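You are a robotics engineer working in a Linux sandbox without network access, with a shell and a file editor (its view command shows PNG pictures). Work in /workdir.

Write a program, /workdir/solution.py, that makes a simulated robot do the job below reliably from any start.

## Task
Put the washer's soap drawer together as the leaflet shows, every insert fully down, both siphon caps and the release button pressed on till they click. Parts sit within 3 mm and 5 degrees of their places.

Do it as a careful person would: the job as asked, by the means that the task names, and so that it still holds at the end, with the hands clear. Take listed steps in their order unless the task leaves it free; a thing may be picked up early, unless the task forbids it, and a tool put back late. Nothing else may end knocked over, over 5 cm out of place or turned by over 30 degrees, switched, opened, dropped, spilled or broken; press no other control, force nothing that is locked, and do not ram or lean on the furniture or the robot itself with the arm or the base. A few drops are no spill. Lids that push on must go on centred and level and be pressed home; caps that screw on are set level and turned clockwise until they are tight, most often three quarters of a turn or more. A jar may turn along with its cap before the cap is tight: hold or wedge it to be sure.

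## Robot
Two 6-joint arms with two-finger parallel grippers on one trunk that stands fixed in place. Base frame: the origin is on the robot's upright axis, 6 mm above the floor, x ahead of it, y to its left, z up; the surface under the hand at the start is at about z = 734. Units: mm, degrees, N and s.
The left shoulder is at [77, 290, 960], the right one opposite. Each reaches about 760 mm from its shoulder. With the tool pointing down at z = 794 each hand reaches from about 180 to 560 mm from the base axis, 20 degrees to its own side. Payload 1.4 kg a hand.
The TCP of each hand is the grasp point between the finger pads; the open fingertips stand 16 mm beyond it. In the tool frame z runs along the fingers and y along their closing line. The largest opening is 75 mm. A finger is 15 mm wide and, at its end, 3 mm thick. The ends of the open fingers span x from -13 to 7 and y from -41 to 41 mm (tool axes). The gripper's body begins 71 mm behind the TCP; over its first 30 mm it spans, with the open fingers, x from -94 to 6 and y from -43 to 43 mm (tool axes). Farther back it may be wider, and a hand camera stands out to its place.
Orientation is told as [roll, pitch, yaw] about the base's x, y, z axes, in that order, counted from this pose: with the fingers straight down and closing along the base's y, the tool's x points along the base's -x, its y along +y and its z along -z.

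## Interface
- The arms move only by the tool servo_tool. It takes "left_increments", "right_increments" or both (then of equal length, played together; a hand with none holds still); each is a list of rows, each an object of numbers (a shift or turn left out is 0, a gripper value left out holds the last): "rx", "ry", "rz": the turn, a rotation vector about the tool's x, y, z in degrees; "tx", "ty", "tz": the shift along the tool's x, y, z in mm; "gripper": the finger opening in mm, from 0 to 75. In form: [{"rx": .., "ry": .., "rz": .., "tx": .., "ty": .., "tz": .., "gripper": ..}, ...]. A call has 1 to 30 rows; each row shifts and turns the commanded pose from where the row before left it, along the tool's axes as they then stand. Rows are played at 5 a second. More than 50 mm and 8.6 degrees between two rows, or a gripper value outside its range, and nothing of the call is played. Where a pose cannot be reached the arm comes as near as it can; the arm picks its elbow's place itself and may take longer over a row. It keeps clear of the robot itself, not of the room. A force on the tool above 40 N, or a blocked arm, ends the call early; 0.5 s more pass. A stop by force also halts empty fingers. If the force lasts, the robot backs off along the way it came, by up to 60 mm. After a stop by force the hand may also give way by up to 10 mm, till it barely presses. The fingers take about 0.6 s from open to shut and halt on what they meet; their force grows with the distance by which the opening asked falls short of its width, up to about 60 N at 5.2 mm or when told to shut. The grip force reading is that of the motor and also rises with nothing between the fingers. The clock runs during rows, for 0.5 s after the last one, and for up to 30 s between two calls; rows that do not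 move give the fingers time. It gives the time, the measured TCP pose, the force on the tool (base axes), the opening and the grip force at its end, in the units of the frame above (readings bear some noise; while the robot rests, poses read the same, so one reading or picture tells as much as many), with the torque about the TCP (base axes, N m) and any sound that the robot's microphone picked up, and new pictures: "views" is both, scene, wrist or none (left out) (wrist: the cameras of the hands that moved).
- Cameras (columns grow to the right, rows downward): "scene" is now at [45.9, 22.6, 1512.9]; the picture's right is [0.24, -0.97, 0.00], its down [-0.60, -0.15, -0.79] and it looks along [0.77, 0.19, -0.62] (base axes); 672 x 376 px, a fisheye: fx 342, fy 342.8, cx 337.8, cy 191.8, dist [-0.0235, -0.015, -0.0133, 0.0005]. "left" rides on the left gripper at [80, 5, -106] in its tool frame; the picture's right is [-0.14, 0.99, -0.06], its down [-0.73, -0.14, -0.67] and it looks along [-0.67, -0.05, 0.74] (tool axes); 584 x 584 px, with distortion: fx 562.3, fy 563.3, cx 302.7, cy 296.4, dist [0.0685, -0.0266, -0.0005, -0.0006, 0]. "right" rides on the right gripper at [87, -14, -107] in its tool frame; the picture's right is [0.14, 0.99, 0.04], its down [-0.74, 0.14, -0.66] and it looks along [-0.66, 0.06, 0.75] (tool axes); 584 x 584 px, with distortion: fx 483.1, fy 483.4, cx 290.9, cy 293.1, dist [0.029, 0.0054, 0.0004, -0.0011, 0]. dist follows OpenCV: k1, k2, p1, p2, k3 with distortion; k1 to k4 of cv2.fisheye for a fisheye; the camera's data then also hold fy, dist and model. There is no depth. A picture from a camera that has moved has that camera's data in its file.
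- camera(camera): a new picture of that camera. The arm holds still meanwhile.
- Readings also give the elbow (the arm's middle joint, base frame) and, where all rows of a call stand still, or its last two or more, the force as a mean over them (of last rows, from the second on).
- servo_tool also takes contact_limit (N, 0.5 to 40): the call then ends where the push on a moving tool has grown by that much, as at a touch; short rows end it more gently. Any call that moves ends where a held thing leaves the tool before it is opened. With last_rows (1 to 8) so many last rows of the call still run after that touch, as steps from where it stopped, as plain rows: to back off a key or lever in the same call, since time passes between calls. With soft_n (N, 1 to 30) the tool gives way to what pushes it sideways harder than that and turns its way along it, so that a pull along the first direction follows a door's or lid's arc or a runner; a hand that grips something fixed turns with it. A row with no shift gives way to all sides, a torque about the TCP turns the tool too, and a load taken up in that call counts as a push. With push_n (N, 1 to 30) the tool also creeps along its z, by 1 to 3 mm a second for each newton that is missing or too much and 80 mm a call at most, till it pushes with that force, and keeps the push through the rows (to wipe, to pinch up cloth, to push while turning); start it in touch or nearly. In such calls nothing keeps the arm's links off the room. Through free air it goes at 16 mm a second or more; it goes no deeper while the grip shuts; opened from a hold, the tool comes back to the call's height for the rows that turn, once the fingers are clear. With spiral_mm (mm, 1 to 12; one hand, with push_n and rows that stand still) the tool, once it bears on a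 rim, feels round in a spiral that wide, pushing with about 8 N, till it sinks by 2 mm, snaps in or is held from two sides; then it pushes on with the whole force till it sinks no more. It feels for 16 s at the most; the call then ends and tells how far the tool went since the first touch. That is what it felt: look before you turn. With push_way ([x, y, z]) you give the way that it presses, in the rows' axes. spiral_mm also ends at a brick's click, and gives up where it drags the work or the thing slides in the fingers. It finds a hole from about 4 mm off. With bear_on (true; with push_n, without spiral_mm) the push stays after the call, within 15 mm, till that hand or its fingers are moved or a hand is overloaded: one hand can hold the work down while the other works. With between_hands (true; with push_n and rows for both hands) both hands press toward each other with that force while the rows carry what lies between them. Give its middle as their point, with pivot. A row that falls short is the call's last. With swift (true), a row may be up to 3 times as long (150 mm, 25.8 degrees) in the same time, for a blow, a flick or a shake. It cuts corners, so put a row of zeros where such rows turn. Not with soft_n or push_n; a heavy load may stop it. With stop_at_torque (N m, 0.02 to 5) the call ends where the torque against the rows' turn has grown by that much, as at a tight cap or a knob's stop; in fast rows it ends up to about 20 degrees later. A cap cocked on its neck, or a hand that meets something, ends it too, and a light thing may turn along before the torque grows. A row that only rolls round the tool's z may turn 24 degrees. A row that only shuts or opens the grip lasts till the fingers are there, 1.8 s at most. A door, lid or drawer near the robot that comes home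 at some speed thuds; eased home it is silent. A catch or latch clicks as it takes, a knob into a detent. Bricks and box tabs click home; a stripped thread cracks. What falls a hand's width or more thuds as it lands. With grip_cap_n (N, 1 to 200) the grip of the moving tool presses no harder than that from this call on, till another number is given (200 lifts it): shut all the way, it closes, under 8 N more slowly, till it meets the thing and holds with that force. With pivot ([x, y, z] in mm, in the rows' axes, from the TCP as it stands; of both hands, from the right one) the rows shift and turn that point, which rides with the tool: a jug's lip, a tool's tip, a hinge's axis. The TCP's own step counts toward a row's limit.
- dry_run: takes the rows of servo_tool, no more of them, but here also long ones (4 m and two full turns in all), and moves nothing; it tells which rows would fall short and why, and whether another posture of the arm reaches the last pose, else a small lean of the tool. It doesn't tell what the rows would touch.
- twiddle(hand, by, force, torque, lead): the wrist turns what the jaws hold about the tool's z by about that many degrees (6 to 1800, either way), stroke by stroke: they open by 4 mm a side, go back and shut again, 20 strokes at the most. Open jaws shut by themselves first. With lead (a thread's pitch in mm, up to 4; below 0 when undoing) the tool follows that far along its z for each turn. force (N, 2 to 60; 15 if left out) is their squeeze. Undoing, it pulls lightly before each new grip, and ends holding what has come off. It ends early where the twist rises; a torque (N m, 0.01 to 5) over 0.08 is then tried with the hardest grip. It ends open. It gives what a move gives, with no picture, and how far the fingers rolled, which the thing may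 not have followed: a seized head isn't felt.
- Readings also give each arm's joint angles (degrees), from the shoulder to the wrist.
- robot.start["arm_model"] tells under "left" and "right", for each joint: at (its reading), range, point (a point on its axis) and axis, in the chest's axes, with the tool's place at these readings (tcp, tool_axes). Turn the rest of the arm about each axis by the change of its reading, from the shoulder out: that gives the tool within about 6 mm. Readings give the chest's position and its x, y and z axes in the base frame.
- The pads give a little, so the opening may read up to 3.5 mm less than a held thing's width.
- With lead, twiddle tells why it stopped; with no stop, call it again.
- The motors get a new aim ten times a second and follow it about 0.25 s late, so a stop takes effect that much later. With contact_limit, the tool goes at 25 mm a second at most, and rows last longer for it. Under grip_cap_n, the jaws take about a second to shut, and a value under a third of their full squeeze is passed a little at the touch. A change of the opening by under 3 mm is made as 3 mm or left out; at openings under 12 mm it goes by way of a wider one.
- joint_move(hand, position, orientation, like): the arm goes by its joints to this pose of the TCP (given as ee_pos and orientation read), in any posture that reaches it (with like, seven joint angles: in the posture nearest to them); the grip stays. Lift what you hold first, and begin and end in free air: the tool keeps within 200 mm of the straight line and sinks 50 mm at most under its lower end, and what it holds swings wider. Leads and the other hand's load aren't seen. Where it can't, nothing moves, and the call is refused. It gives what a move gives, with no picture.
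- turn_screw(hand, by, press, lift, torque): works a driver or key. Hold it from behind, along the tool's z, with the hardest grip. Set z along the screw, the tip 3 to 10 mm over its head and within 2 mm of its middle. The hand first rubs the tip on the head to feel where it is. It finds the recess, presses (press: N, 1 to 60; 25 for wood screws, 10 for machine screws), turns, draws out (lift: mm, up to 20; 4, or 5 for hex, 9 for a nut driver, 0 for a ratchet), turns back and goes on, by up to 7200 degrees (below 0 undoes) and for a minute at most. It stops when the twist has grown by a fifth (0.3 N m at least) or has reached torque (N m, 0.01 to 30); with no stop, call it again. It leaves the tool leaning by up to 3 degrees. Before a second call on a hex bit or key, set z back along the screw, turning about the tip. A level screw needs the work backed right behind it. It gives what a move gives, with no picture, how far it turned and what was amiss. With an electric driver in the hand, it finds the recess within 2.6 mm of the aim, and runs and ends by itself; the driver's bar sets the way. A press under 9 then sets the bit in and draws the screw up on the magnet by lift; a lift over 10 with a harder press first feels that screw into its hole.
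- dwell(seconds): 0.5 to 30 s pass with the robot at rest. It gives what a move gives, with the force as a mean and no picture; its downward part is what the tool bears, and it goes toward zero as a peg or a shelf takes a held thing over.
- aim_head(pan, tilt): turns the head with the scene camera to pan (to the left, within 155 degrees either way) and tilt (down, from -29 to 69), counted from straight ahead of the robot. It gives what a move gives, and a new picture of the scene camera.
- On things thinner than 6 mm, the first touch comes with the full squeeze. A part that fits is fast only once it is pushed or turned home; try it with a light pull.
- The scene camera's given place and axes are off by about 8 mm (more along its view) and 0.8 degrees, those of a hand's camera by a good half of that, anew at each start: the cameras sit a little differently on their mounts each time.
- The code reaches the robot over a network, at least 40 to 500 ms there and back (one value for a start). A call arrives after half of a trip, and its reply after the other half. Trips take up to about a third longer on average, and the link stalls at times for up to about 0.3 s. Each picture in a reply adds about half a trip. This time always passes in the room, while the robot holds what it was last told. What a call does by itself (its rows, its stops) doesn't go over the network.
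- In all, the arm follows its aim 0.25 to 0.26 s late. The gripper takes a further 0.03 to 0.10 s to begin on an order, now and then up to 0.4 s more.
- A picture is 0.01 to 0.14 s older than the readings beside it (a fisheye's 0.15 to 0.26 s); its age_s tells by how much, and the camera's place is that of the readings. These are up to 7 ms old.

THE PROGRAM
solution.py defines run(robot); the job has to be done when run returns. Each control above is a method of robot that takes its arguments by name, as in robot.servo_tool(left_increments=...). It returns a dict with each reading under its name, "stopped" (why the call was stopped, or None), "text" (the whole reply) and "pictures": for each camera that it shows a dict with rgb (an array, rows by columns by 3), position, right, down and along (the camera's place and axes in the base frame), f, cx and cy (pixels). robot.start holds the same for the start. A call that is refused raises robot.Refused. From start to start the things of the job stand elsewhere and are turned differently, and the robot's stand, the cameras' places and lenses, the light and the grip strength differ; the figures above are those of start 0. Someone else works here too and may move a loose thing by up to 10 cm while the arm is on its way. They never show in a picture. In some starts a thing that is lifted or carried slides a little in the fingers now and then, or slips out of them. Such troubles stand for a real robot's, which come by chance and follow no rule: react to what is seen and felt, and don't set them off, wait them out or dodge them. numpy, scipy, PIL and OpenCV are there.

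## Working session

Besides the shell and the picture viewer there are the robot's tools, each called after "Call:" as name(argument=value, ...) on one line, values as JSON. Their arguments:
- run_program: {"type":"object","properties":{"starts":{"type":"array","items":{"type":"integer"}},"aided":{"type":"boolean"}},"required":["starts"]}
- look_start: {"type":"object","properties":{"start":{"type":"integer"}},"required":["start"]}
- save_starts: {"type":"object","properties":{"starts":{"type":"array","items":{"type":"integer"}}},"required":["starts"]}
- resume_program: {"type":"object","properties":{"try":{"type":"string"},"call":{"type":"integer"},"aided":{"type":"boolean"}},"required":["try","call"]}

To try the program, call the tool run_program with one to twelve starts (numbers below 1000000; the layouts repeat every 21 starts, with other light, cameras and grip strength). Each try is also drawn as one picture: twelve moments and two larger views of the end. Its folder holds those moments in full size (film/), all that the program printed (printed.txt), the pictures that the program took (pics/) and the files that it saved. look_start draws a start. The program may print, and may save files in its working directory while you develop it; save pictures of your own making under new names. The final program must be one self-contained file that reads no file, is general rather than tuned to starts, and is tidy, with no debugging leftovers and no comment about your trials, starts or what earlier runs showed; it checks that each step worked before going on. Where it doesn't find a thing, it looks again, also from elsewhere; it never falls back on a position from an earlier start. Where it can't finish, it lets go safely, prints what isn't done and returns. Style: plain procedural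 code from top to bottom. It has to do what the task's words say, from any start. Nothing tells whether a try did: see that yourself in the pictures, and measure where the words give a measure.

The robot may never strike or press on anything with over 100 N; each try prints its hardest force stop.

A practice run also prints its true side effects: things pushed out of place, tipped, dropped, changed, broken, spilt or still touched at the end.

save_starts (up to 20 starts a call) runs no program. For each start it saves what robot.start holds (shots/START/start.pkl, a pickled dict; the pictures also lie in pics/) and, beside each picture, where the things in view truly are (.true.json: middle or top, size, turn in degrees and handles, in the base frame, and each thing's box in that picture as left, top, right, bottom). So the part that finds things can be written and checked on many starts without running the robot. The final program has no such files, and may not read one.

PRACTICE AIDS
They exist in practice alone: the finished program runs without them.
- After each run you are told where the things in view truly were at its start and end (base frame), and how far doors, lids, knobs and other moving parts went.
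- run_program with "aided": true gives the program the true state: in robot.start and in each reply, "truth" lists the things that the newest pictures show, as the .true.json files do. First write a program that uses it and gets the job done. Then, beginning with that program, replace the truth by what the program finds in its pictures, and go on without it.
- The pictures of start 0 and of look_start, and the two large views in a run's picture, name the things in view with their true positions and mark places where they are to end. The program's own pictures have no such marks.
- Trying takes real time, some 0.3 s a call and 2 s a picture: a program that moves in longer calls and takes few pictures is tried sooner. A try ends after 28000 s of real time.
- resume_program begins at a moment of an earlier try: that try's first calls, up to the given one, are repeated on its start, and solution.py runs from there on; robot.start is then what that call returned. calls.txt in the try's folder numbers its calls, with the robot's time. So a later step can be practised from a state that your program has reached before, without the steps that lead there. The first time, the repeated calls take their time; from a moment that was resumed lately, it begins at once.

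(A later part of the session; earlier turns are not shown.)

```bash
cd /workdir && cat src/c_things.py src/d_plan.py
```

```text
# ---------------------------------------------------------------------------
# The drawer and its parts. The drawer's frame has its origin under the middle
# of the body, x towards the button's tab and y towards the lane with the tubes.
# A part's frame lies in the middle of its underside, with the drawer's axes
# when the part is in its place.
# ---------------------------------------------------------------------------
def mirrored(boxes):
    return list(boxes) + [(x0, x1, -y1, -y0, z0, z1) for x0, x1, y0, y1, z0, z1 in boxes]


def rib_pair(x, lane):
    return [(x - 1.5, x + 1.5, *sorted((lane * y, lane * (y + 4))), 3, 44) for y in (1.5, 53)]


LANE = 29.25
BOARD_THICKNESS = 12.0
DRAWER_BOXES = ([(-110, 110, -60, 60, 0, 3), (-110, -107, -60, 60, 3, 48), (107, 110, -60, 60, 3, 48),
                 (-107, 107, -1.5, 1.5, 3, 48), (-114.1, -110, -20, 20, 0, 48), (-117.1, -114.1, -30, 30, 0, 48),
                 (110, 140, -12, 12, 30, 36), (11.6, 107, 1.5, 5.5, 38, 41.5), (11.6, 107, 53, 57, 38, 41.5)]
                + mirrored([(-107, 107, 57, 60, 3, 48)]) + rib_pair(-3.5, 1) + rib_pair(3.5, 1)
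                + rib_pair(-28.5, -1) + rib_pair(-21.5, -1) + rib_pair(60.6, -1))
DRAWER_ROUNDS = [(-58, LANE, 9, 3, 7), (-58, LANE, 4.5, 7, 29), (65, LANE, 9, 3, 7), (65, LANE, 4.5, 7, 29),
                 (128, 0, 4, 36, 45)]
BLOCKS = mirrored([(-90, -50, 60.6, 70.6, 0, 12), (50, 90, 60.6, 70.6, 0, 12), (110.6, 120.6, 25, 50, 0, 12)])
RACKS = [(x, x + 8, y - 30, y + 30, 0, 14) for x in (-230, -218) for y in (-25, 80)]
BOARD_BOX = (-350, 350, -80, 160, -BOARD_THICKNESS, 0)

DRAWER = make_shape(DRAWER_BOXES + BLOCKS, DRAWER_ROUNDS, spacing=2.5)
STATION = make_shape(DRAWER_BOXES + BLOCKS + RACKS + [BOARD_BOX], DRAWER_ROUNDS, spacing=3.5)
FIXTURES = make_shape(BLOCKS + RACKS, spacing=20)
GROUND = make_shape([BOARD_BOX, (-900, 900, -600, 600, -300, -BOARD_THICKNESS)], spacing=300)
LEAFLET_LEAN = 25.0
LEAFLET = make_shape([(-210, 210, 0, 3, 0, 297)], spacing=8)

CAP = make_shape(rounds=[(0, 0, 8, 0, 28)], rings=[(4.75, 0)], spacing=1.2, bevel=0.25)
BUTTON = make_shape(rounds=[(0, 0, 10, 0, 14)], rings=[(4.0, 0)], spacing=1.2, bevel=0.5)
PLATE = make_shape([(-1.5, 1.5, -27.25, 27.25, 0, 38), (-1.5, 1.5, -12, 12, 38, 62)], spacing=1.5, bevel=0.18)
STRAINER = make_shape([(-21.8, 21.8, -27.25, 27.25, 0, 2), (-21.8, -18.8, -27.25, 27.25, 2, 36),
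                       (18.8, 21.8, -27.25, 27.25, 2, 36), (-2, 2, -24.25, 24.25, 32, 36), (-2, 2, -12, 12, 36, 62)]
                      + mirrored([(-18.8, 18.8, 24.25, 27.25, 2, 36)]), bevel=0.45)
GRILLE = make_shape([(-16, 16, -6, 6, 5, 23)] + mirrored([(-50.5, 50.5, 19, 27.25, 0, 5)])
                    + [(x0, x1, -19, 19, 0, 5) for x0, x1 in
                       ((-50.5, -44), (-40, -36), (-32, -28), (-24, 24), (28, 32), (36, 40), (44, 50.5))])
PANEL = make_shape([(-14, 0, -75, 75, 0, 66), (0, 7, -35, 35, 48, 53)]
                   + mirrored([(0, 7, 30.8, 35, 0, 48), (4, 7, 22, 30.8, 0, 48)]), bevel=0.75)

HALF_TURNS = [pose(rotation=turn(Z * a)) for a in (0, 180)]
ALL_TURNS = [pose(rotation=turn(Z * a)) for a in range(0, 360, 15)]
UPRIGHT, ON_SIDE, UPSIDE_DOWN = np.eye(3), turn(Y * 90), turn(Y * 180)

# alike: turns that leave the part the same. rests: how it can lie on the table.
# grips: (point, closing direction, width, reluctance) of the ways to take it.
KINDS = {
    "cap": {"shape": CAP, "colour": "blue", "alike": ALL_TURNS, "rests": [ON_SIDE, UPRIGHT, UPSIDE_DOWN],
            "grips": [((0, 0, 19), Y, 16, 0), ((0, 0, 11), Y, 16, 0.6), ((0, 0, 14), Z, 28, 1.5)]},
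    "button": {"shape": BUTTON, "colour": "warm", "alike": ALL_TURNS, "rests": [UPRIGHT, ON_SIDE, UPSIDE_DOWN],
               "grips": [((0, 0, 8.5), Y, 20, 0), ((0, 0, 5.5), Y, 20, 0.3), ((0, 0, 7), Z, 14, 1.5)]},
    "divider": {"shape": PLATE, "colour": "grey", "alike": HALF_TURNS, "rests": [UPRIGHT, ON_SIDE],
                "grips": [((0, 0, 51), X, 3, 0), ((0, 0, 52), Y, 24, 4)]},
    "grille": {"shape": GRILLE, "colour": "blue", "alike": HALF_TURNS, "rests": [UPRIGHT],
               "grips": [((0, 0, 16), Y, 12, 0), ((0, 0, 16), X, 32, 1)]},
    "strainer": {"shape": STRAINER, "colour": "warm", "alike": HALF_TURNS, "rests": [UPRIGHT, ON_SIDE, turn(X * 90)],
                 "grips": [((0, 0, 51), X, 4, 0), ((0, 0, 52), Y, 24, 4)]},
    "panel": {"shape": PANEL, "colour": "grey", "alike": HALF_TURNS[:1], "rests": [UPRIGHT, ON_SIDE, turn(Y * -90)],
              "grips": [((-7, 0, 63), X, 14, 0), ((-7, 25, 63), X, 14, 1.5), ((-7, -25, 63), X, 14, 1.5),
                        ((-7, 50, 60), X, 14, 3), ((-7, -50, 60), X, 14, 3)]},
}
KINDS["gate"] = dict(KINDS["divider"], colour="green")

# The leaflet's steps in their order. seat: the part's place in the drawer. mouth: the height at which its
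# underside first meets the drawer. It is offered with a tilt (about x and y), lands at the first spot of feel
# and is slid towards the others till it has sunk in so far.
AROUND = [(0, 0), (0, 0), (1.2, 0), (0, 1.2), (-1.2, 0), (0, -1.2)]
STEPS = [dict(zip(("name", "kind", "seat", "mouth", "tilt", "feel", "sunk", "snaps"), row)) for row in (
    ("first siphon cap", "cap", (-58, LANE, 7), 29.5, (0, 0), AROUND, 4, True),
    ("second siphon cap", "cap", (65, LANE, 7), 29.5, (0, 0), AROUND, 4, True),
    ("divider", "divider", (0, LANE, 3), 48, (-3, 0), [(0, -1.5), (0, 1.5)], 6, False),
    ("grille", "grille", (56, LANE, 41.5), 48, (-3, 1.5), [(-1.5, -1.5), (1.5, 1.5)], 3, False),
    ("liquid gate", "gate", (-25, -LANE, 3), 48, (-3, 0), [(0, -1.5), (0, 1.5)], 6, False),
    ("strainer", "strainer", (84.5, -LANE, 3), 48, (-3, 3), [(-1.5, -1.5), (1.5, 1.5)], 6, False),
    ("release button", "button", (128, 0, 36), 45.5, (0, 0), AROUND, 3, True),
    ("front panel", "panel", (-117.5, 0, 0), 48, (-3, 0), [(-1.2, 1.2), (1.5, 1.2), (0, -1.5)], 6, False))]


# ---------------------------------------------------------------------------
# Planning: the room that an arm needs, and which grips lead to a part's place
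# ---------------------------------------------------------------------------
PINCH = np.array([0.5, 0.0, 9.5])
WIDE_OPEN = 75.0
FINGER_BALLS = np.array([(x, r, z, r) for z, r, row in (
    (14, 2, (4.5, -0.5, -5.5)), (8, 2.7, (4, -3.5, -11)), (1, 3.3, (3, -4, -11, -18)), (-7, 4.2, (2, -7, -15, -23)),
    (-17, 6, (0, -10, -20, -30)), (-29, 8.5, (-2, -14, -26, -38)), (-45, 12, (-6, -26, -48)),
    (-58, 13, (-7, -32, -60, -82))) for x in row])
HAND_BALLS = np.array([(x, y, -82, 17) for x in (-10, -44, -78) for y in (-31, 0, 31)]
                      + [(-44, 0, -118, 33), (-44, 0, -166, 48), (20, 0, -115, 12), (50, 0, -115, 12)])
TRUNK = make_shape([(-150, 125, -370, 370, 0, 1010)], spacing=300)
HANDY_SPOTS = ((330, 0), (340, -140), (340, 140), (380, -300), (380, 300))
GRIP_ANGLES = np.arange(0, 360, 5)
REGRIP_COST = {"cap": 3, "button": 3, "grille": 3, "strainer": 3, "panel": 6, "divider": 10, "gate": 10}

ARMS = {hand: {} for hand in HANDS}
WORLD = {"parts": [], "views": [], "sightings": [], "casts": {}, "sounds": []}


def hand_balls(hand, gap):
    """Balls (x, y, z, radius) that fill a hand, in its tool frame, the fingertips first."""
    fingers = FINGER_BALLS + (0, gap / 2, 0, 0)
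    both = np.stack([fingers, fingers * (1, -1, 1, 1)], 1).reshape(-1, 4)
    return np.vstack([both, HAND_BALLS, np.r_[apply(ARMS[hand]["mount"], (0, 0, -8)), 21]])


def placed_balls(tools, balls):
    centres = balls[..., :3] @ np.swapaxes(tools[..., :3, :3], -1, -2) + tools[..., None, :3, 3]
    return np.concatenate([centres, np.broadcast_to(balls[..., 3:], centres.shape[:-1] + (1,))], -1)


def arm_balls(hand, q, gap=WIDE_OPEN):
    """Balls that fill a whole arm with what it holds, in the base frame."""
    heading = turn(Z * q[0])
    shoulder = np.array([60, 300 * SIDE[hand], 960]) + heading @ (20, 0, 0)
    elbow = shoulder + heading @ turn(Y * q[1]) @ (0, 0, 264)
    wrist = elbow + heading @ turn(Y * (q[1] + q[2] - 90)) @ (245, 0, 60)
    balls = hand_balls(hand, gap)
    held = ARMS[hand].get("held")
    if held:
        points = KINDS[held["kind"]]["shape"]["points"]
        points = apply(held["in_hand"], points[::len(points) // 40 + 1])
        balls = np.vstack([balls, np.c_[points, np.ones(len(points))]])
    return np.vstack([placed_balls(forward(hand, q), balls), np.c_[np.linspace(wrist, elbow, 6), np.full(6, 48)]])


def box_distance(boxes, points):
    beyond = np.maximum(boxes[:, ::2] - points[..., None, :], points[..., None, :] - boxes[:, 1::2])
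    return (norm(np.maximum(beyond, 0), axis=-1) + np.minimum(beyond.max(-1), 0)).min(-1)


def clearances(balls, obstacles):
    """The free space round each ball, counted up to 40 mm. Obstacles are pairs of shape and pose."""
    free = np.full(balls.shape[:-1], 40.0)
    for shape, place in obstacles:
        boxes = np.vstack([shape["boxes"]] + [(x - r, x + r, y - r, y + r, a, b) for x, y, r, a, b in shape["rounds"]])
        corners = apply(place, shape["points"])
        reach = balls[..., 3:] + 40
        near = ((balls[..., :3] + reach > corners.min(0)) & (balls[..., :3] - reach < corners.max(0))).all(-1)
        distance = box_distance(boxes, apply(inv(place), balls[near][:, :3])) - balls[near][:, 3]
        free[near] = np.minimum(free[near], distance)
    return free


def ball_gap(some, others):
    return (norm(some[:, None, :3] - others[:, :3], axis=-1) - some[:, None, 3] - others[:, 3]).min()


def obstacles_besides(part=None):
    """All that stands about, except the given part and what the hands hold."""
    return ([(DRAWER, WORLD["drawer"]), (FIXTURES, WORLD["board"]), (LEAFLET, WORLD["leaflet"]), (TRUNK, np.eye(4))]
            + [(KINDS[other["kind"]]["shape"], other["pose"]) for other in WORLD["parts"]
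               if other is not part and other["pose"] is not None])


def ground_height(points):
    local = apply(inv(WORLD["board"]), points)[..., :2]
    on_board = ((local > BOARD_BOX[0:4:2]) & (local < BOARD_BOX[1:4:2])).all(-1)
    return WORLD["board"][2, 3] - BOARD_THICKNESS * ~on_board


def resting(shape, point, rotation):
    """The pose of a shape that rests on the ground with its middle over the point."""
    points = shape["points"] @ rotation.T
    position = point - (points.min(0) + points.max(0)) / 2
    position[2] = ground_height(point) - points[:, 2].min()
    return pose(position, rotation)


def posture_cost(hand, tools):
    """How awkward tool poses are for an arm; infinite where it cannot take them."""
    q = np.nan_to_num(inverse(hand, tools), nan=999.0)
    room = np.minimum(q - ARMS[hand]["offsets"] - JOINT_LOW, JOINT_HIGH - q + ARMS[hand]["offsets"]).min(-1)
    bend = np.minimum(q[..., 2], q[..., 2] - ARMS[hand]["offsets"][2])
    cost = ((np.maximum(12 - room, 0) / 6) ** 2 + (np.maximum(55 - bend, 0) / 15) ** 2
            + (q[..., 4] / 60) ** 2 + (np.maximum(q[..., 2] - 125, 0) / 15) ** 2)
    return np.where((room > 3) & (bend > 28), cost, np.inf)


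def grip_table(hand, kind):
    """All grips of a kind of part: tool poses in the part's frame, their widths and their costs."""
    tables = KINDS[kind].setdefault("tables", {})
    if hand not in tables:
        tools, widths, costs = [], [], []
        for point, closing, width, reluctance in KINDS[kind]["grips"]:
            for y in (closing, -closing):
                for angle in GRIP_ANGLES:
                    z = turn(y * angle) @ (X if closing[2] else -Z)
                    tools.append(pose(point, np.array([np.cross(y, z), y, z]).T) @ pose(-PINCH))
                    widths.append(width)
                    costs.append(reluctance)
        balls = placed_balls(np.array(tools), np.array([hand_balls(hand, width + 3) for width in widths]))
        free = clearances(balls, [(KINDS[kind]["shape"], np.eye(4))]).min(-1)
        tables[hand] = np.array(tools), np.array(widths, float), np.where(free > 1, costs, np.inf)
    return tables[hand]


def room_cost(hand, tools, gaps, obstacles):
    """How cramped tool poses are; infinite where the hand would touch something. Fingertips may touch the ground."""
    shapes = {gap: hand_balls(hand, gap) for gap in set(gaps)}
    balls = placed_balls(tools, np.array([shapes[gap] for gap in gaps]))
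    above = clearances(balls, [(GROUND, WORLD["board"])]) + 8 * (np.arange(balls.shape[1]) < 20)
    free = np.minimum(clearances(balls, obstacles), above).min(-1)
    return np.where(free > 1.5, (np.maximum(8 - free, 0) / 3) ** 2 + np.maximum(25 - free, 0) / 50, np.inf)


def grip_costs(hand, kind, places, obstacles, rise, spare, tilt_weight):
    """Costs (places by grips) of holding a part at these places, coming from so high above
    with the fingers so much wider than the part."""
    grips, widths, own_costs = grip_table(hand, kind)
    tools = np.asarray(places)[:, None] @ grips
    tilt = np.degrees(np.arccos(np.clip(-tools[..., 2, 2], -1, 1)))
    cost = own_costs + tilt_weight * (tilt / 30) ** 2 + 8 * tools[..., 2, 1] ** 2
    cost[(tilt > 62) | (np.abs(tools[..., 2, 1]) > 0.6)] = np.inf
    for height in (0, rise):
        live = np.isfinite(cost)
        cost[live] += 0.5 * posture_cost(hand, pose(Z * height) @ tools[live])
    live = np.isfinite(cost)
    if live.any():
        gaps = np.minimum(np.broadcast_to(widths, cost.shape)[live] + spare, WIDE_OPEN)
        cost[live] += room_cost(hand, tools[live], gaps, obstacles)
    return cost


def stops_for(part, rests):
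    """Level places with room round them for setting a part down: for each, all poses that look the same."""
    kind = KINDS[part["kind"]]
    corner = np.array([180.0, -520.0, 0.0])
    grid = corner + 10 * np.moveaxis(np.indices((50, 105, 1)), 0, -1)[:, :, 0]
    grid[..., 2] = heights = ground_height(grid)
    balls = np.stack([np.concatenate([grid + height * Z, np.full((50, 105, 1), 20)], -1) for height in (8, 35, 60)])
    step = ndimage.maximum_filter(heights, 3) > ndimage.minimum_filter(heights, 3)
    room = np.minimum(clearances(balls, obstacles_besides(part)).min(0) + 20, 25 * ndimage.distance_transform_edt(~step))
    middles, stops = grid[10:40, 10:95].reshape(-1, 3), []
    for rest in rests:
        standing = abs(rest[2, 2]) > 0.9
        for yaw in ALL_TURNS[:24 // len(kind["alike"])] if standing else ALL_TURNS:
            rotation = yaw[:3, :3] @ rest
            footprint = np.unique(np.round((kind["shape"]["points"] - kind["shape"]["middle"]) @ rotation[:2].T / 10), axis=0)
            cells = np.round((middles - corner)[:, None, :2] / 10 + footprint).astype(int)
            free = room[cells[..., 0], cells[..., 1]].min(1)
            merit = 3 * free - 1000 * (free < 20)
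            for index in {np.argmax(merit - norm(middles[:, :2] - spot, axis=1)) for spot in HANDY_SPOTS}:
                stops.append(resting(kind["shape"], middles[index], rotation)
                             @ np.array(kind["alike"] if standing or len(kind["alike"]) < 3 else HALF_TURNS))
    return stops


def levelled(kind, place):
    """A round part's pose, spun about its axis till its y is level."""
    if KINDS[kind]["alike"] is not ALL_TURNS:
        return place
    return place @ pose(rotation=turn(Z * np.degrees(np.arctan2(place[2, 1], place[2, 0]))))


def plan_move(part, step):
    """The first move on the cheapest way of a part to its seat (without a step: out of the way): the hand, the grip,
    the fingers' opening, the part's pose for that grip and where it goes. None if there is no way."""
    kind, obstacles = part["kind"], obstacles_besides(part)
    alike, grips, widths = np.array(KINDS[kind]["alike"]), *grip_table("left", kind)[:2]
    starts, spares = levelled(kind, part["pose"]) @ alike, np.array([26, 18, 12, 8])
    taking = np.array([[grip_costs(hand, kind, starts, obstacles, 30, spare, 0.3) + (14 / spare) ** 2 - 0.29
                        for spare in spares] for hand in HANDS])
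    for hand, grip in part.get("bad grips", ()):
        taking[HANDS.index(hand), :, :, widths == widths[grip]] += 0.7
    onward, targets = np.full((2, len(grips)), np.inf), np.zeros((2, len(grips), 4, 4))
    if step:
        seats, rise = WORLD["drawer"] @ pose(step["seat"]) @ alike, step["mouth"] - step["seat"][2] + 8
        seating = np.array([grip_costs(hand, kind, pose(4 * Z) @ seats, obstacles, rise, 7, 1.5) for hand in HANDS])
        onward, targets = seating.min(1), seats[seating.argmin(1)]
    final = np.ones(onward.shape, bool)
    if (taking.min((1, 2)) + onward).min() > REGRIP_COST[kind] + 1 and np.isfinite(taking).any():
        stout = kind in ("cap", "button", "strainer")
        stops = stops_for(part, KINDS[kind]["rests"] if len(alike) > 2 or part["pose"][2, 2] < 0.7 else [UPRIGHT])
        places, stop_of = np.vstack(stops), np.repeat(np.arange(len(stops)), [len(stop) for stop in stops])
        picking = np.array([grip_costs(hand, kind, places, obstacles, 30, 20, 0.3) for hand in HANDS])
        # A stout part rights itself when it is let go leaning a little.
        leans = np.arange(-2, 3) if stout else np.zeros(1, int)
        neighbours = np.array([np.roll(np.arange(len(grips)).reshape(-1, len(GRIP_ANGLES)), -lean, -1).ravel() for lean in leans])
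        putting = np.array([picking[..., some] + 0.25 * lean ** 2 for lean, some in zip(leans, neighbours)])
        for _ in range(4):
            from_stop = np.array([np.inf if step or norm((stop[0] - part["pose"])[:2, 3]) < 60 else 0.0 for stop in stops])
            np.minimum.at(from_stop, stop_of, (picking + onward[:, None]).min((0, 2)))
            by_stop = putting.min(0) + from_stop[stop_of][:, None] + REGRIP_COST[kind]
            for h, g in np.argwhere(by_stop.min(1) < onward - 1e-6):
                best = by_stop[h, :, g].argmin()
                leaning = grips[neighbours[putting[:, h, best, g].argmin(), g]]
                onward[h, g], targets[h, g], final[h, g] = by_stop[h, best, g], places[best] @ leaning @ inv(grips[g]), False
    total = taking + onward[:, None, None]
    h, spare, start, g = np.unravel_index(total.argmin(), total.shape)
    if not np.isfinite(total.min()):
        return None
    return {"hand": HANDS[h], "grip": g, "opening": min(widths[g] + spares[spare], WIDE_OPEN),
            "start": starts[start], "target": targets[h, g], "final": final[h, g], "cost": total.min()}
```

```bash
cd /workdir && cat src/e_arm.py src/f_look.py
```

```text
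# ---------------------------------------------------------------------------
# Moving. The joints are springs with dry friction, so each is commanded
# a little beyond where it should stop; that lead is learnt along the way.
# ---------------------------------------------------------------------------
STIFFNESS = np.radians([80.0, 80.0, 80.0, 10.0, 10.0, 10.0])
FIRST_LEADS = np.array([[-0.3, -1.6, -1.0, -0.5, -0.75, -0.8], [0.35, 1.2, 0.6, 0.65, 0.8, 0.8]])
SLOW_FRICTION = np.array([1, 1.35, 1, 1, 1, 1])
SHOULDER = np.eye(6)[1]
# An arm's errors: joint offsets, sag of the joints under load, the camera's mount, the arm's base.
ERROR_SPREADS = np.array([2, 2, 2, 3, 3, 3] + [0.1, 0.15, 0.15, 1, 1, 0.5] + [4] * 3 + [0.4] * 3 + [2] * 3 + [0.4] * 3)


class Trouble(Exception):
    """A step did not go as planned."""


def weight_torques(hand, q):
    """Roughly the torques (N m) that hold the arm up."""
    def energy(angles):
        elbow = 264 * np.cos(np.radians(angles[1]))
        wrist = elbow + (turn(Y * (angles[1] + angles[2] - 90)) @ (245, 0, 60))[2]
        return 0.00981 * (0.9 * apply(forward(hand, angles), (-40, 0, -100))[2] + wrist + 1.5 * elbow)
    return (np.array([energy(q + step) for step in np.eye(6) * 0.01]) - energy(q)) / np.radians(0.01)


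def true_tool(hand, q, errors=None, torques=None):
    """Where the tool really is when the joints read q."""
    errors = ARMS[hand]["errors"] if errors is None else errors
    torques = weight_torques(hand, q) if torques is None else torques
    return nudged(forward(hand, q + errors[:6] - errors[6:12] * torques), errors[18:], np.array([60, 300 * SIDE[hand], 960]))


def tool_now(hand):
    return true_tool(hand, ARMS[hand]["q"])


def joints_for(hand, tool):
    """The joint readings at which the tool really has this pose, or None."""
    q = inverse(hand, tool) - ARMS[hand]["offsets"]
    for _ in range(3):
        if np.isfinite(q).all():
            q = q + inverse(hand, tool) - inverse(hand, true_tool(hand, q))
    return q if (q > JOINT_LOW + 1).all() and (q < JOINT_HIGH - 1).all() and q[2] > 20 else None


def balls_at(hand, q):
    return arm_balls(hand, q + ARMS[hand]["offsets"], ARMS[hand]["gap"])


def other_hand(hand):
    return HANDS[hand == "left"]


def note_readings(reply):
    WORLD["sounds"] += re.findall(r"snap|click|pop", " ".join(re.findall(r"heard:.*", reply.get("text", ""))))
    for hand in HANDS:
        if hand + "_ee_pos" in reply:
            q = inverse(hand, read_pose(reply, hand))
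            ARMS[hand].update(gap=reply[hand + "_finger_gap"], force=np.array(reply[hand + "_ft_force"]))
            if np.isfinite(q).all():
                ARMS[hand]["q"] = q


def jump(robot, hand, tool):
    """A free move by the joints, which also makes the commanded pose known."""
    angles = Rotation.from_matrix(tool[:3, :3] @ DOWN).as_euler("xyz", degrees=True)
    note_readings(robot.joint_move(hand=hand, position=tool[:3, 3].tolist(), orientation=angles.tolist()))
    ARMS[hand].update(aim=inverse(hand, tool), astray=False)


def play(robot, hand, aims, gap=None):
    """Command one set of joint angles after the other."""
    arm, rows = ARMS[hand], []
    for aim in np.clip(aims, JOINT_LOW, JOINT_HIGH):
        whole = inv(forward(hand, arm["aim"])) @ forward(hand, aim)
        count = int(max(norm(whole[:3, 3]) / 47, norm(turn_vector(whole)) / 8.3)) + 1
        tools = [forward(hand, q) for q in np.linspace(arm["aim"], aim, count + 1)]
        for change in (inv(a) @ b for a, b in zip(tools, tools[1:])):
            rows.append(dict(zip(("tx", "ty", "tz", "rx", "ry", "rz"), np.r_[change[:3, 3], turn_vector(change)].tolist())))
        arm["aim"] = aim
    if gap is not None:
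        rows[0]["gripper"] = float(np.clip(gap, 0, WIDE_OPEN))
    for first in range(0, len(rows), 30):
        reply = robot.servo_tool(**{hand + "_increments": rows[first:first + 30]})
        note_readings(reply)
        if reply["stopped"]:
            arm.update(aim=arm["q"], astray=True)
            raise Trouble(f"the {hand} arm was stopped: {reply['stopped']}")


def lead_for(hand, change, slow=False):
    """The commands' lead that moves joints the way of the change and leaves the others at rest."""
    down, up = ARMS[hand]["leads"]
    return (up + down) / 2 + (up - down) / 2 * np.sign(change) * (np.abs(change) > 0.15) * (SLOW_FRICTION if slow else 1)


def relax(robot, hand, gap=None):
    """Gently take the tension out of the joints, and set the fingers."""
    tense, slack = ARMS[hand]["aim"], ARMS[hand]["q"] + lead_for(hand, np.zeros(6))
    play(robot, hand, list(np.linspace(tense, slack, int(np.abs(tense - slack).max()) + 2)[1:]) + [slack], gap)


def jog(robot, hand, way):
    """The smallest move of the shoulder, down (1) or up (-1). Tells whether the tool was free to go."""
    before = ARMS[hand]["q"]
    for extra in (0.85, 1.25, 1.8):
        play(robot, hand, [before + lead_for(hand, way * SHOULDER) + way * extra * SHOULDER] * 2)
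        if way * (ARMS[hand]["q"] - before)[1] > 0.25:
            return True
    return False


def follow(robot, hand, path, stride=35.0, gap=None, learn=True):
    """Go through the joint angles of a path, the tool by about the stride (mm) a row."""
    arm = ARMS[hand]
    corners, aims = [arm["q"]] + list(path), []
    for start, end in zip(corners, corners[1:]):
        sweep = jacobian(hand, (start + end) / 2) @ (end - start)
        count = int(max(norm(sweep[:3]) / stride, norm(sweep[3:]) / min(7.5, stride / 2))) + 1
        aims += list(np.linspace(start, end, count + 1)[1 if aims else 0:] + lead_for(hand, end - start, not learn))
    play(robot, hand, aims + aims[-1:] * 2, gap)
    if learn:
        for joint in np.flatnonzero(np.abs(corners[-1] - corners[-2]) > 1):
            way = int(corners[-1][joint] > corners[-2][joint])
            surprise = arm["aim"][joint] - arm["q"][joint] - arm["leads"][way, joint]
            arm["leads"][way, joint] += 0.3 * np.clip(surprise, -0.7, 0.7)


def go_straight(robot, hand, goal, stride=10.0, learn=False):
    start = tool_now(hand)
    step = difference(goal, start, start[:3, 3])
    shares = np.linspace(0, 1, int(norm(step[:3]) / 25) + 2)[1:]
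    path = [joints_for(hand, nudged(start, step * share, start[:3, 3])) for share in shares]
    if path[-1] is None:
        raise Trouble(f"the {hand} hand cannot reach its goal")
    follow(robot, hand, [q for q in path if q is not None], stride, learn=learn)


def point_slopes(hand, point):
    """The Jacobian of a point that rides with the tool."""
    slopes = jacobian(hand, ARMS[hand]["q"] + ARMS[hand]["offsets"])
    slopes[:3] += np.cross(np.radians(slopes[3:].T), tool_now(hand)[:3, :3] @ point).T
    return slopes


def lead_for_force(hand, point, force):
    """The commands' lead with which a point of the tool exerts a force (N)."""
    return np.degrees(point_slopes(hand, point)[:3].T @ force) / 1000 / STIFFNESS


def wrist_change(hand, goal, point, lowered=False):
    """The change of the wrist's joints that brings a point of the tool over its place in the goal pose, and the
    miss that it mends. If the shoulder is yet to lower the tool to the goal, its arc is allowed for."""
    here, slopes = tool_now(hand), point_slopes(hand, point)
    miss = difference(goal, here, apply(here, point))
    rows, joints = ([0, 1, 5, 2], [3, 4, 5, 1]) if lowered else ([0, 1, 5], [3, 4, 5])
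    change = np.r_[0, 0, 0, np.linalg.lstsq(slopes[np.ix_(rows, joints)], miss[rows], rcond=0.01)[0][:3]]
    return change, miss - lowered * slopes[:, 1] * miss[2] / slopes[2, 1]


def nudge_wrist(robot, hand, change, boost, extra=0.0):
    """Turn the wrist's joints a little. The boost grows for those that lag."""
    before, way = ARMS[hand]["q"], np.sign(change) * (np.abs(change) > (1, 1, 1, 0.06, 0.08, 0.25))
    sides = (way > 0).astype(int), np.arange(6)
    change = np.clip(change, -2, 2) * np.abs(way)
    play(robot, hand, [before + change + lead_for(hand, way) + way * boost[sides] + extra] * 2)
    boost[sides] += 0.8 * np.clip(way * (before + change - ARMS[hand]["q"]), -0.3, 0.5)


def settle(robot, hand, goal, point=PINCH, tolerance=1.0, lowered=False, tries=7):
    """Bring a point of the tool over its place in the goal pose. The large joints move in jerks,
    so this is left to the wrist. Gives what is left to go."""
    boost = np.zeros((2, 6))
    change, miss = wrist_change(hand, goal, point, lowered)
    for _ in range(tries):
        if norm(miss[:2]) < tolerance and abs(miss[5]) < tolerance:
            break
        nudge_wrist(robot, hand, change, boost)
        change, miss = wrist_change(hand, goal, point, lowered)
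    return miss


def raised(hand, q, height):
    """Joint angles with the tool so much higher, leaning outwards as far as the wrist needs it."""
    tool, across = forward(hand, q), turn(Z * q[0]) @ Y
    for lean in range(0, 60, 4):
        high = inverse(hand, nudged(tool, np.r_[height * Z, -lean * across], tool[:3, 3]))
        if (high > np.minimum(q, JOINT_LOW + 3) - 0.1).all() and (high < np.maximum(q, JOINT_HIGH - 3) + 0.1).all() \
                and high[2] > min(q[2] - 1, 30):
            return high
    return q - (0, height / 8, 0, 0, 0, 0)


def path_room(hand, path, obstacles):
    """The least free space of an arm along a path of joint angles."""
    poses = np.vstack([np.linspace(a, b, int(np.abs((b - a) * (2, 2, 2, 1, 1, 0.6)).max() / 3) + 2)
                       for a, b in zip(path, path[1:])])
    balls = np.vstack([balls_at(hand, q) for q in poses])
    other = balls_at(other_hand(hand), ARMS[other_hand(hand)]["q"])
    return clearances(balls, obstacles + [(GROUND, WORLD["board"])]).min(), ball_gap(balls, other)


def parked(hand):
    return inverse(hand, pose((270, 450 * SIDE[hand], 980), DOWN))


def travel(robot, hand, goal, gap=None, yielding=True):
    """Go to these joint angles over all that stands in the way; the other arm makes room if it must."""
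    if goal is None:
        raise Trouble(f"the {hand} hand cannot reach its goal")
    if ARMS[hand]["astray"]:
        rise(robot, hand, 70)
        jump(robot, hand, forward(hand, np.clip(ARMS[hand]["q"], JOINT_LOW + 2, JOINT_HIGH - 2)))
    start, obstacles, choices = ARMS[hand]["q"], obstacles_besides(), []
    wanted = min(18, path_room(hand, [start] * 2, obstacles)[0] - 3, path_room(hand, [goal] * 2, obstacles)[0] - 3)
    for height, drawn_in in ((30, 0), (70, 0), (100, 0), (140, 0), (100, 25), (180, 0), (150, 45)):
        ends = [raised(hand, q, max(WORLD["board"][2, 3] + height - (balls_at(hand, q) @ (0, 0, 1, -1)).min(), 0))
                for q in (start, goal)]
        over = [ends[0], (ends[0] + ends[1]) / 2 + drawn_in * np.array([0, -1, 1, 0, 0, 0]), ends[1]]
        path = [start] + over + [goal]
        room, apart = path_room(hand, path, obstacles)
        choices.append((min(room - wanted, path_room(hand, over, obstacles)[0] - 18, FAR if yielding else apart - 30), apart, path))
        if choices[-1][0] >= 0:
            break
    margin, apart, path = max(choices, key=lambda choice: choice[0])
    if margin < -15:
        raise Trouble(f"there is no free way for the {hand} hand")
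    if apart < 30 and yielding and norm(goal - parked(hand)) > 1:
        travel(robot, other_hand(hand), parked(other_hand(hand)))
    follow(robot, hand, [q for before, q in zip(path, path[1:]) if np.abs(q - before).max() > 0.01] or [goal], gap=gap)


def rise(robot, hand, height, stride=10.0):
    """Lift the tool straight up."""
    q = ARMS[hand]["q"]
    follow(robot, hand, [raised(hand, q, h) for h in np.linspace(0, height, int(height / 25) + 2)[1:]], stride, learn=False)


# ---------------------------------------------------------------------------
# Looking, and learning the arms' and cameras' errors from the drawer
# ---------------------------------------------------------------------------
GAZE = unit((-0.48, 0, 0.88))


def finger_edges(gap):
    """The sharp edges of both fingers as a shape in the tool frame."""
    shape = {"boxes": np.zeros((0, 6)), "rounds": np.zeros((0, 5)), "insets": np.zeros((0, 3))}
    lines = [(np.add(ends, (0, gap / 2, 0)) * (1, side, 1), count) for side in (1, -1) for *ends, count in (
        ((-8.1, 0, 15), (-46.6, 1.98, -30), 40), ((6, 3.23, 15), (6, 6.95, -6), 14), ((6, 0, 16), (-3, 0, 16), 6),
        ((6, 8.34, -12), (6, 20.05, -40), 20), ((6, -0.44, 15), (6, 2.79, -40), 20))]
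    shape["points"] = np.vstack([np.linspace(*ends, count + 2)[1:-1] for ends, count in lines])
    shape["tangents"] = np.vstack([np.tile(unit(ends[1] - ends[0]), (count, 1)) for ends, count in lines])
    return shape


def hand_blocks(gap):
    """Eight-cornered blocks that make up the fingers and the body of a hand, in its tool frame."""
    levels = np.r_[np.arange(16, -40, -4), -48, -68]
    backs = np.interp(-levels, (-16, 33, 48), (-7.5, -50, -95))
    thicknesses = np.interp(-levels, (-16, 6, 20, 48), (3.2, 7, 13, 27))
    slices = np.array([[(x, gap / 2 + y, z) for x in (back, 6) for y in (0, thickness)]
                       for z, back, thickness in zip(levels, backs, thicknesses)])
    finger = np.concatenate([slices[:-1], slices[1:]], 1)
    return np.vstack([finger, finger * (1, -1, 1), [[(x, y, z) for x in (-95, -12) for y in (-52, 52) for z in (-54, -95)]]])


def mask_arms(view, own=None):
    """Note where the arms hide the scene in a view."""
    cube = np.array([(x, y, z) for x in (-1, 1) for y in (-1, 1) for z in (-1, 1)])
    blocks = []
    for hand in HANDS:
        blocks += list(apply(tool_now(hand), hand_blocks(ARMS[hand]["gap"])))
        if hand != own:
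            blocks += [ball[:3] + cube * ball[3] for ball in balls_at(hand, ARMS[hand]["q"]) if ball[3] > 20]
    local = apply(inv(view["pose"]), blocks)
    nearest = norm(local, axis=-1).min(1)
    hidden = np.full(view["range"].shape, FAR, np.float32)
    for index in np.argsort(-nearest):
        if local[index, :, 2].min() > 10:
            cv2.fillConvexPoly(hidden, cv2.convexHull(project(view, blocks[index]).astype(np.int32)), nearest[index])
    view["range"] = np.minimum(view["range"], cv2.erode(hidden, np.ones((7, 7), np.uint8)))


def hand_view(robot, hand):
    view = make_view(robot.camera(camera=hand)["pictures"][hand])
    view.update(camera=hand, q=ARMS[hand]["q"], gap=ARMS[hand]["gap"], pose=tool_now(hand) @ ARMS[hand]["mount"])
    mask_arms(view, hand)
    return view


def view_joints(hand, target, azimuths, distance, elevation=58, lowest=95, avoid=None):
    """Joint angles from which a hand's camera sees the target about as wished, and how far they miss the wish."""
    tools, costs = [], []
    for azimuth in range(0, 360, 15):
        askew = np.abs((azimuth - np.array(azimuths) + 180) % 360 - 180).min()
        for slope in range(26, 90, 8):
            rotation = turn(Z * azimuth) @ turn(Y * (slope - 61)) @ DOWN
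            for away in distance + np.arange(0, 300, 25):
                tools.append(pose(target - rotation @ (ARMS[hand]["mount"][:3, 3] + GAZE * away), rotation))
                costs.append((askew / 25) ** 2 + ((slope - elevation) / 16) ** 2 + ((away - distance) / 70) ** 2)
    costs = np.array(costs) + posture_cost(hand, np.array(tools))
    for index in np.argsort(costs)[:np.isfinite(costs).sum()]:
        balls = arm_balls(hand, inverse(hand, tools[index]))
        if ((balls @ (0, 0, 1, -1)).min() > WORLD["board"][2, 3] + lowest
                and (avoid is None or ball_gap(balls, avoid) > 45) and clearances(balls, obstacles_besides()).min() > 25):
            return joints_for(hand, tools[index]), costs[index]
    return None, np.inf


def look_at(robot, hand, target, azimuths, distance, elevation=58, lowest=95):
    travel(robot, hand, view_joints(hand, target, azimuths, distance, elevation, lowest)[0], WIDE_OPEN)
    return hand_view(robot, hand)


def search_about(view, shape, place, radius, roll):
    """Fit a shape whose pose is known within about the radius (mm) and the roll (degrees)."""
    right, down, along = view["pose"][:3, :3].T
    seen = apply(place, shape["points"])
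    seen = seen[in_sight(view, seen)]
    pivot = seen.mean(0) if len(seen) else place[:3, 3]
    pixel = norm(pivot - view["pose"][:3, 3]) / view["focal"][0]
    shifts, guesses = shift_grid(radius, 2.5 * pixel, right, down), [(9.0, place)]
    for angle in np.linspace(-roll, roll, 2 * int(roll / 1.5) + 1):
        for depth in np.arange(-int(radius / 16), int(radius / 16) + 1) * 8:
            guess = nudged(place, np.r_[along * depth, along * angle], pivot)
            scores = score_shifts(view, shape, guess, shifts, 4, 300)
            guesses.append((scores.max(), shifted(guess, shifts[scores.argmax()])))
    guesses.sort(key=lambda guess: -guess[0])
    belief = trust([radius / 2] * 3 + [max(roll / 2, 0.7)] * 3)
    fits = [fit_edges([view], shape, guess, belief, (6, 4, 3, 2, 1.5), expected=place, pivot=pivot) for _, guess in guesses[:5]]
    return max(fits, key=lambda fit: fit["score"])


def find_station(view):
    """The drawer on its board in a view of the head: the best fit over all places and turns within reach."""
    shifts, guesses = shift_grid(330, 9), []
    for yaw in range(-126, -50, 4):
        guess = pose((470, -40, 750), turn(Z * yaw))
        scores = score_shifts(view, STATION, guess, shifts, 5, 260)
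        guesses.append((scores.max(), shifted(guess, shifts[scores.argmax()])))
    guesses.sort(key=lambda guess: -guess[0])
    fits = [fit_edges([view], STATION, guess, trust([20, 20, 15, 1, 1, 5]), (5, 4, 3, 2, 2, 1.5)) for _, guess in guesses[:6]]
    return max(fits, key=lambda fit: fit["score"])


def find_leaflet(view):
    shifts, guesses = shift_grid(220, 5), []
    for yaw in range(-30, 31, 3):
        guess = WORLD["board"] @ pose((80, 230, -BOARD_THICKNESS), turn(Z * yaw) @ turn(X * -LEAFLET_LEAN))
        scores = score_shifts(view, LEAFLET, guess, shifts, 4)
        guesses.append((scores.max(), shifted(guess, shifts[scores.argmax()])))
    guesses.sort(key=lambda guess: -guess[0])
    fits = [fit_edges([view], LEAFLET, guess, trust([10, 10, 0.5, 1, 4, 3])) for _, guess in guesses[:4]]
    return max(fits, key=lambda fit: fit["score"])


def fit_fingers(hand, views):
    """Find the camera's true place on the hand from the fingers in its pictures."""
    arm, shape = ARMS[hand], finger_edges(views[0]["gap"])
    views = [dict(view, pose=arm["given mount"], blur=None, range=np.full_like(view["range"], FAR)) for view in views]
    right, down, along = arm["given mount"][:3, :3].T
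    shifts = np.vstack([shift_grid(15, 0.6, right, down) + along * depth for depth in np.arange(-14, 15, 2)])
    scores = sum(score_shifts(view, shape, np.eye(4), shifts, 3, 70) for view in views[:2])
    fit = fit_edges(views, shape, pose(shifts[scores.argmax()]), trust(ERROR_SPREADS[12:18]), expected=np.eye(4))
    if fit["score"] > 0.5:
        arm["fingers"] = {"mount": inv(fit["pose"]) @ arm["given mount"], "pivot": fit["pivot"],
                          "weights": root_information(fit, [0.2] * 3 + [0.2] * 3)}
        arm["mount"] = arm["fingers"]["mount"]


def root_information(fit, floor):
    """Weights for the misses of a fitted pose, which is never better than the floor (mm and degrees)."""
    spread = inv(fit["information"] + 1e-4 * np.eye(6)) + np.diag(np.square(floor))
    return np.linalg.cholesky(inv((spread + spread.T) / 2)).T


def mount_with(hand, errors):
    given = ARMS[hand]["given mount"]
    return nudged(given, errors[12:18], given[:3, 3])


def calibration_misses(values, hand):
    """Weighted misses of what a hand's camera saw, for the drawer's place (four values) and the arm's errors."""
    drawer, errors = pose(values[:3], turn(Z * values[3])), values[4:]
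    mount, misses = mount_with(hand, errors), [errors / ERROR_SPREADS]
    if "fingers" in ARMS[hand]:
        seen = ARMS[hand]["fingers"]
        misses.append(seen["weights"] @ difference(mount, seen["mount"], seen["pivot"]))
    for seen in WORLD["sightings"]:
        if seen["hand"] == hand:
            place = true_tool(hand, seen["q"], errors, seen["torques"]) @ mount @ seen["drawer"]
            misses.append(seen["weights"] @ difference(place, drawer, seen["pivot"]))
    return np.concatenate(misses)


def calibrate():
    """Find the drawer's true pose and both arms' errors from all sightings so far."""
    values = np.concatenate([WORLD["station"]] + [ARMS[hand]["errors"] for hand in HANDS])
    own = {"left": np.arange(28), "right": np.r_[:4, 28:52]}
    for _ in range(2):
        information, pull = np.zeros((52, 52)), np.zeros(52)
        information[:4, :4] = np.diag(1 / np.square([12, 12, 12, 1.0]))
        pull[:4] = information[:4, :4] @ (WORLD["station by head"] - values[:4])
        for hand, some in own.items():
            misses = calibration_misses(values[some], hand)
            slopes = np.array([calibration_misses(values[some] + step, hand) - misses for step in np.eye(28) * 0.01]) / 0.01
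            information[np.ix_(some, some)] += slopes @ slopes.T
            pull[some] -= slopes @ misses
        values = values + np.linalg.solve(information, pull)
    drawer = pose(values[:3], turn(Z * values[3]))
    WORLD.update(station=values[:4], leaflet=drawer @ inv(WORLD["board"]) @ WORLD["leaflet"], board=drawer, drawer=drawer)
    for hand, some in own.items():
        errors = values[some[4:]]
        sag = errors[6:12] * weight_torques(hand, np.array([0, 50, 65, 55, 0, 0]))
        ARMS[hand].update(errors=errors, offsets=errors[:6] - sag, mount=mount_with(hand, errors))


def head_view(robot, pan=-8):
    """A view of the head with both arms out of the way, and the fit of the drawer in it."""
    view = make_view(robot.aim_head(pan=pan, tilt=54)["pictures"]["scene"])
    view["camera"] = "scene"
    mask_arms(view)
    return view, find_station(view)


def get_bearings(robot):
    """Park the arms and find the drawer and the leaflet with the head."""
    note_readings(robot.start)
    for hand in HANDS:
        view = dict(make_view(robot.start["pictures"][hand]), gap=ARMS[hand]["gap"])
        mount = inv(read_pose(robot.start, hand)) @ view["pose"]
        ARMS[hand].update({"given mount": mount}, mount=mount, errors=np.zeros(24), offsets=np.zeros(6),
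                          leads=FIRST_LEADS.copy(), held=None)
        fit_fingers(hand, [view])
        jump(robot, hand, forward(hand, parked(hand)))
    for pan in (-8, 15, -30):
        view, fit = head_view(robot, pan)
        if fit["score"] > 0.35:
            station = np.r_[fit["pose"][:3, 3], np.degrees(np.arctan2(fit["pose"][1, 0], fit["pose"][0, 0]))]
            WORLD.update({"station by head": station}, station=station, board=fit["pose"], drawer=fit["pose"])
            WORLD["leaflet"] = find_leaflet(view)["pose"]
            WORLD["views"] = [dict(view, board=inv(view["pose"]) @ fit["pose"])]
            calibrate()
            return
    raise Trouble("the drawer is not to be seen")


# Views over the whole board: hand, target in the drawer's frame, azimuth, distance, elevation.
TOUR = [("right", (10, 0), 20, 360, 55), ("right", (0, 30), 90, 300, 55), ("right", (0, 100), 50, 330, 75),
        ("right", (50, 10), -40, 270, 62), ("right", (260, 100), -20, 360, 60), ("right", (270, -60), -30, 360, 65),
        ("right", (220, 0), 100, 360, 45),
        ("left", (-30, 0), -30, 360, 55), ("left", (-60, 20), -95, 290, 62), ("left", (-210, 30), -85, 360, 50),
        ("left", (-250, 50), -10, 360, 58), ("left", (-260, 30), 75, 340, 55)]


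def survey(robot):
    """Look over the board with both hands, and calibrate them on the way."""
    for hand in HANDS:
        views = []
        for _, target, azimuth, distance, elevation in (stop for stop in TOUR if stop[0] == hand):
            known = sum(seen["hand"] == hand for seen in WORLD["sightings"])
            view = look_at(robot, hand, apply(WORLD["board"], (*target, 25)), [azimuth], distance, elevation, 95 if known else 130)
            fit = search_about(view, STATION, WORLD["board"], *((60, 9), (24, 3), (12, 1.5))[min(known, 2)])
            views.append(view)
            log("tour", hand, target, round(fit["score"], 2), fit["count"], difference(fit["pose"], WORLD["board"], fit["pivot"]))
            if fit["score"] > 0.5 and fit["count"] > 120:
                WORLD["sightings"].append({"hand": hand, "q": view["q"], "torques": weight_torques(hand, view["q"]),
                                           "drawer": inv(view["pose"]) @ fit["pose"], "pivot": fit["pivot"],
                                           "weights": root_information(fit, [0.7] * 3 + [0.15] * 3)})
                calibrate()
        if sum(seen["hand"] == hand for seen in WORLD["sightings"]) < 2:
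            raise Trouble(f"the {hand} hand's camera does not find the drawer")
        fit_fingers(hand, views)
        WORLD["views"] += views
        travel(robot, hand, parked(hand))
    calibrate()
    for view in WORLD["views"]:
        hand = view["camera"]
        view["pose"] = true_tool(hand, view["q"]) @ ARMS[hand]["mount"] if hand in HANDS else WORLD["board"] @ inv(view["board"])
```

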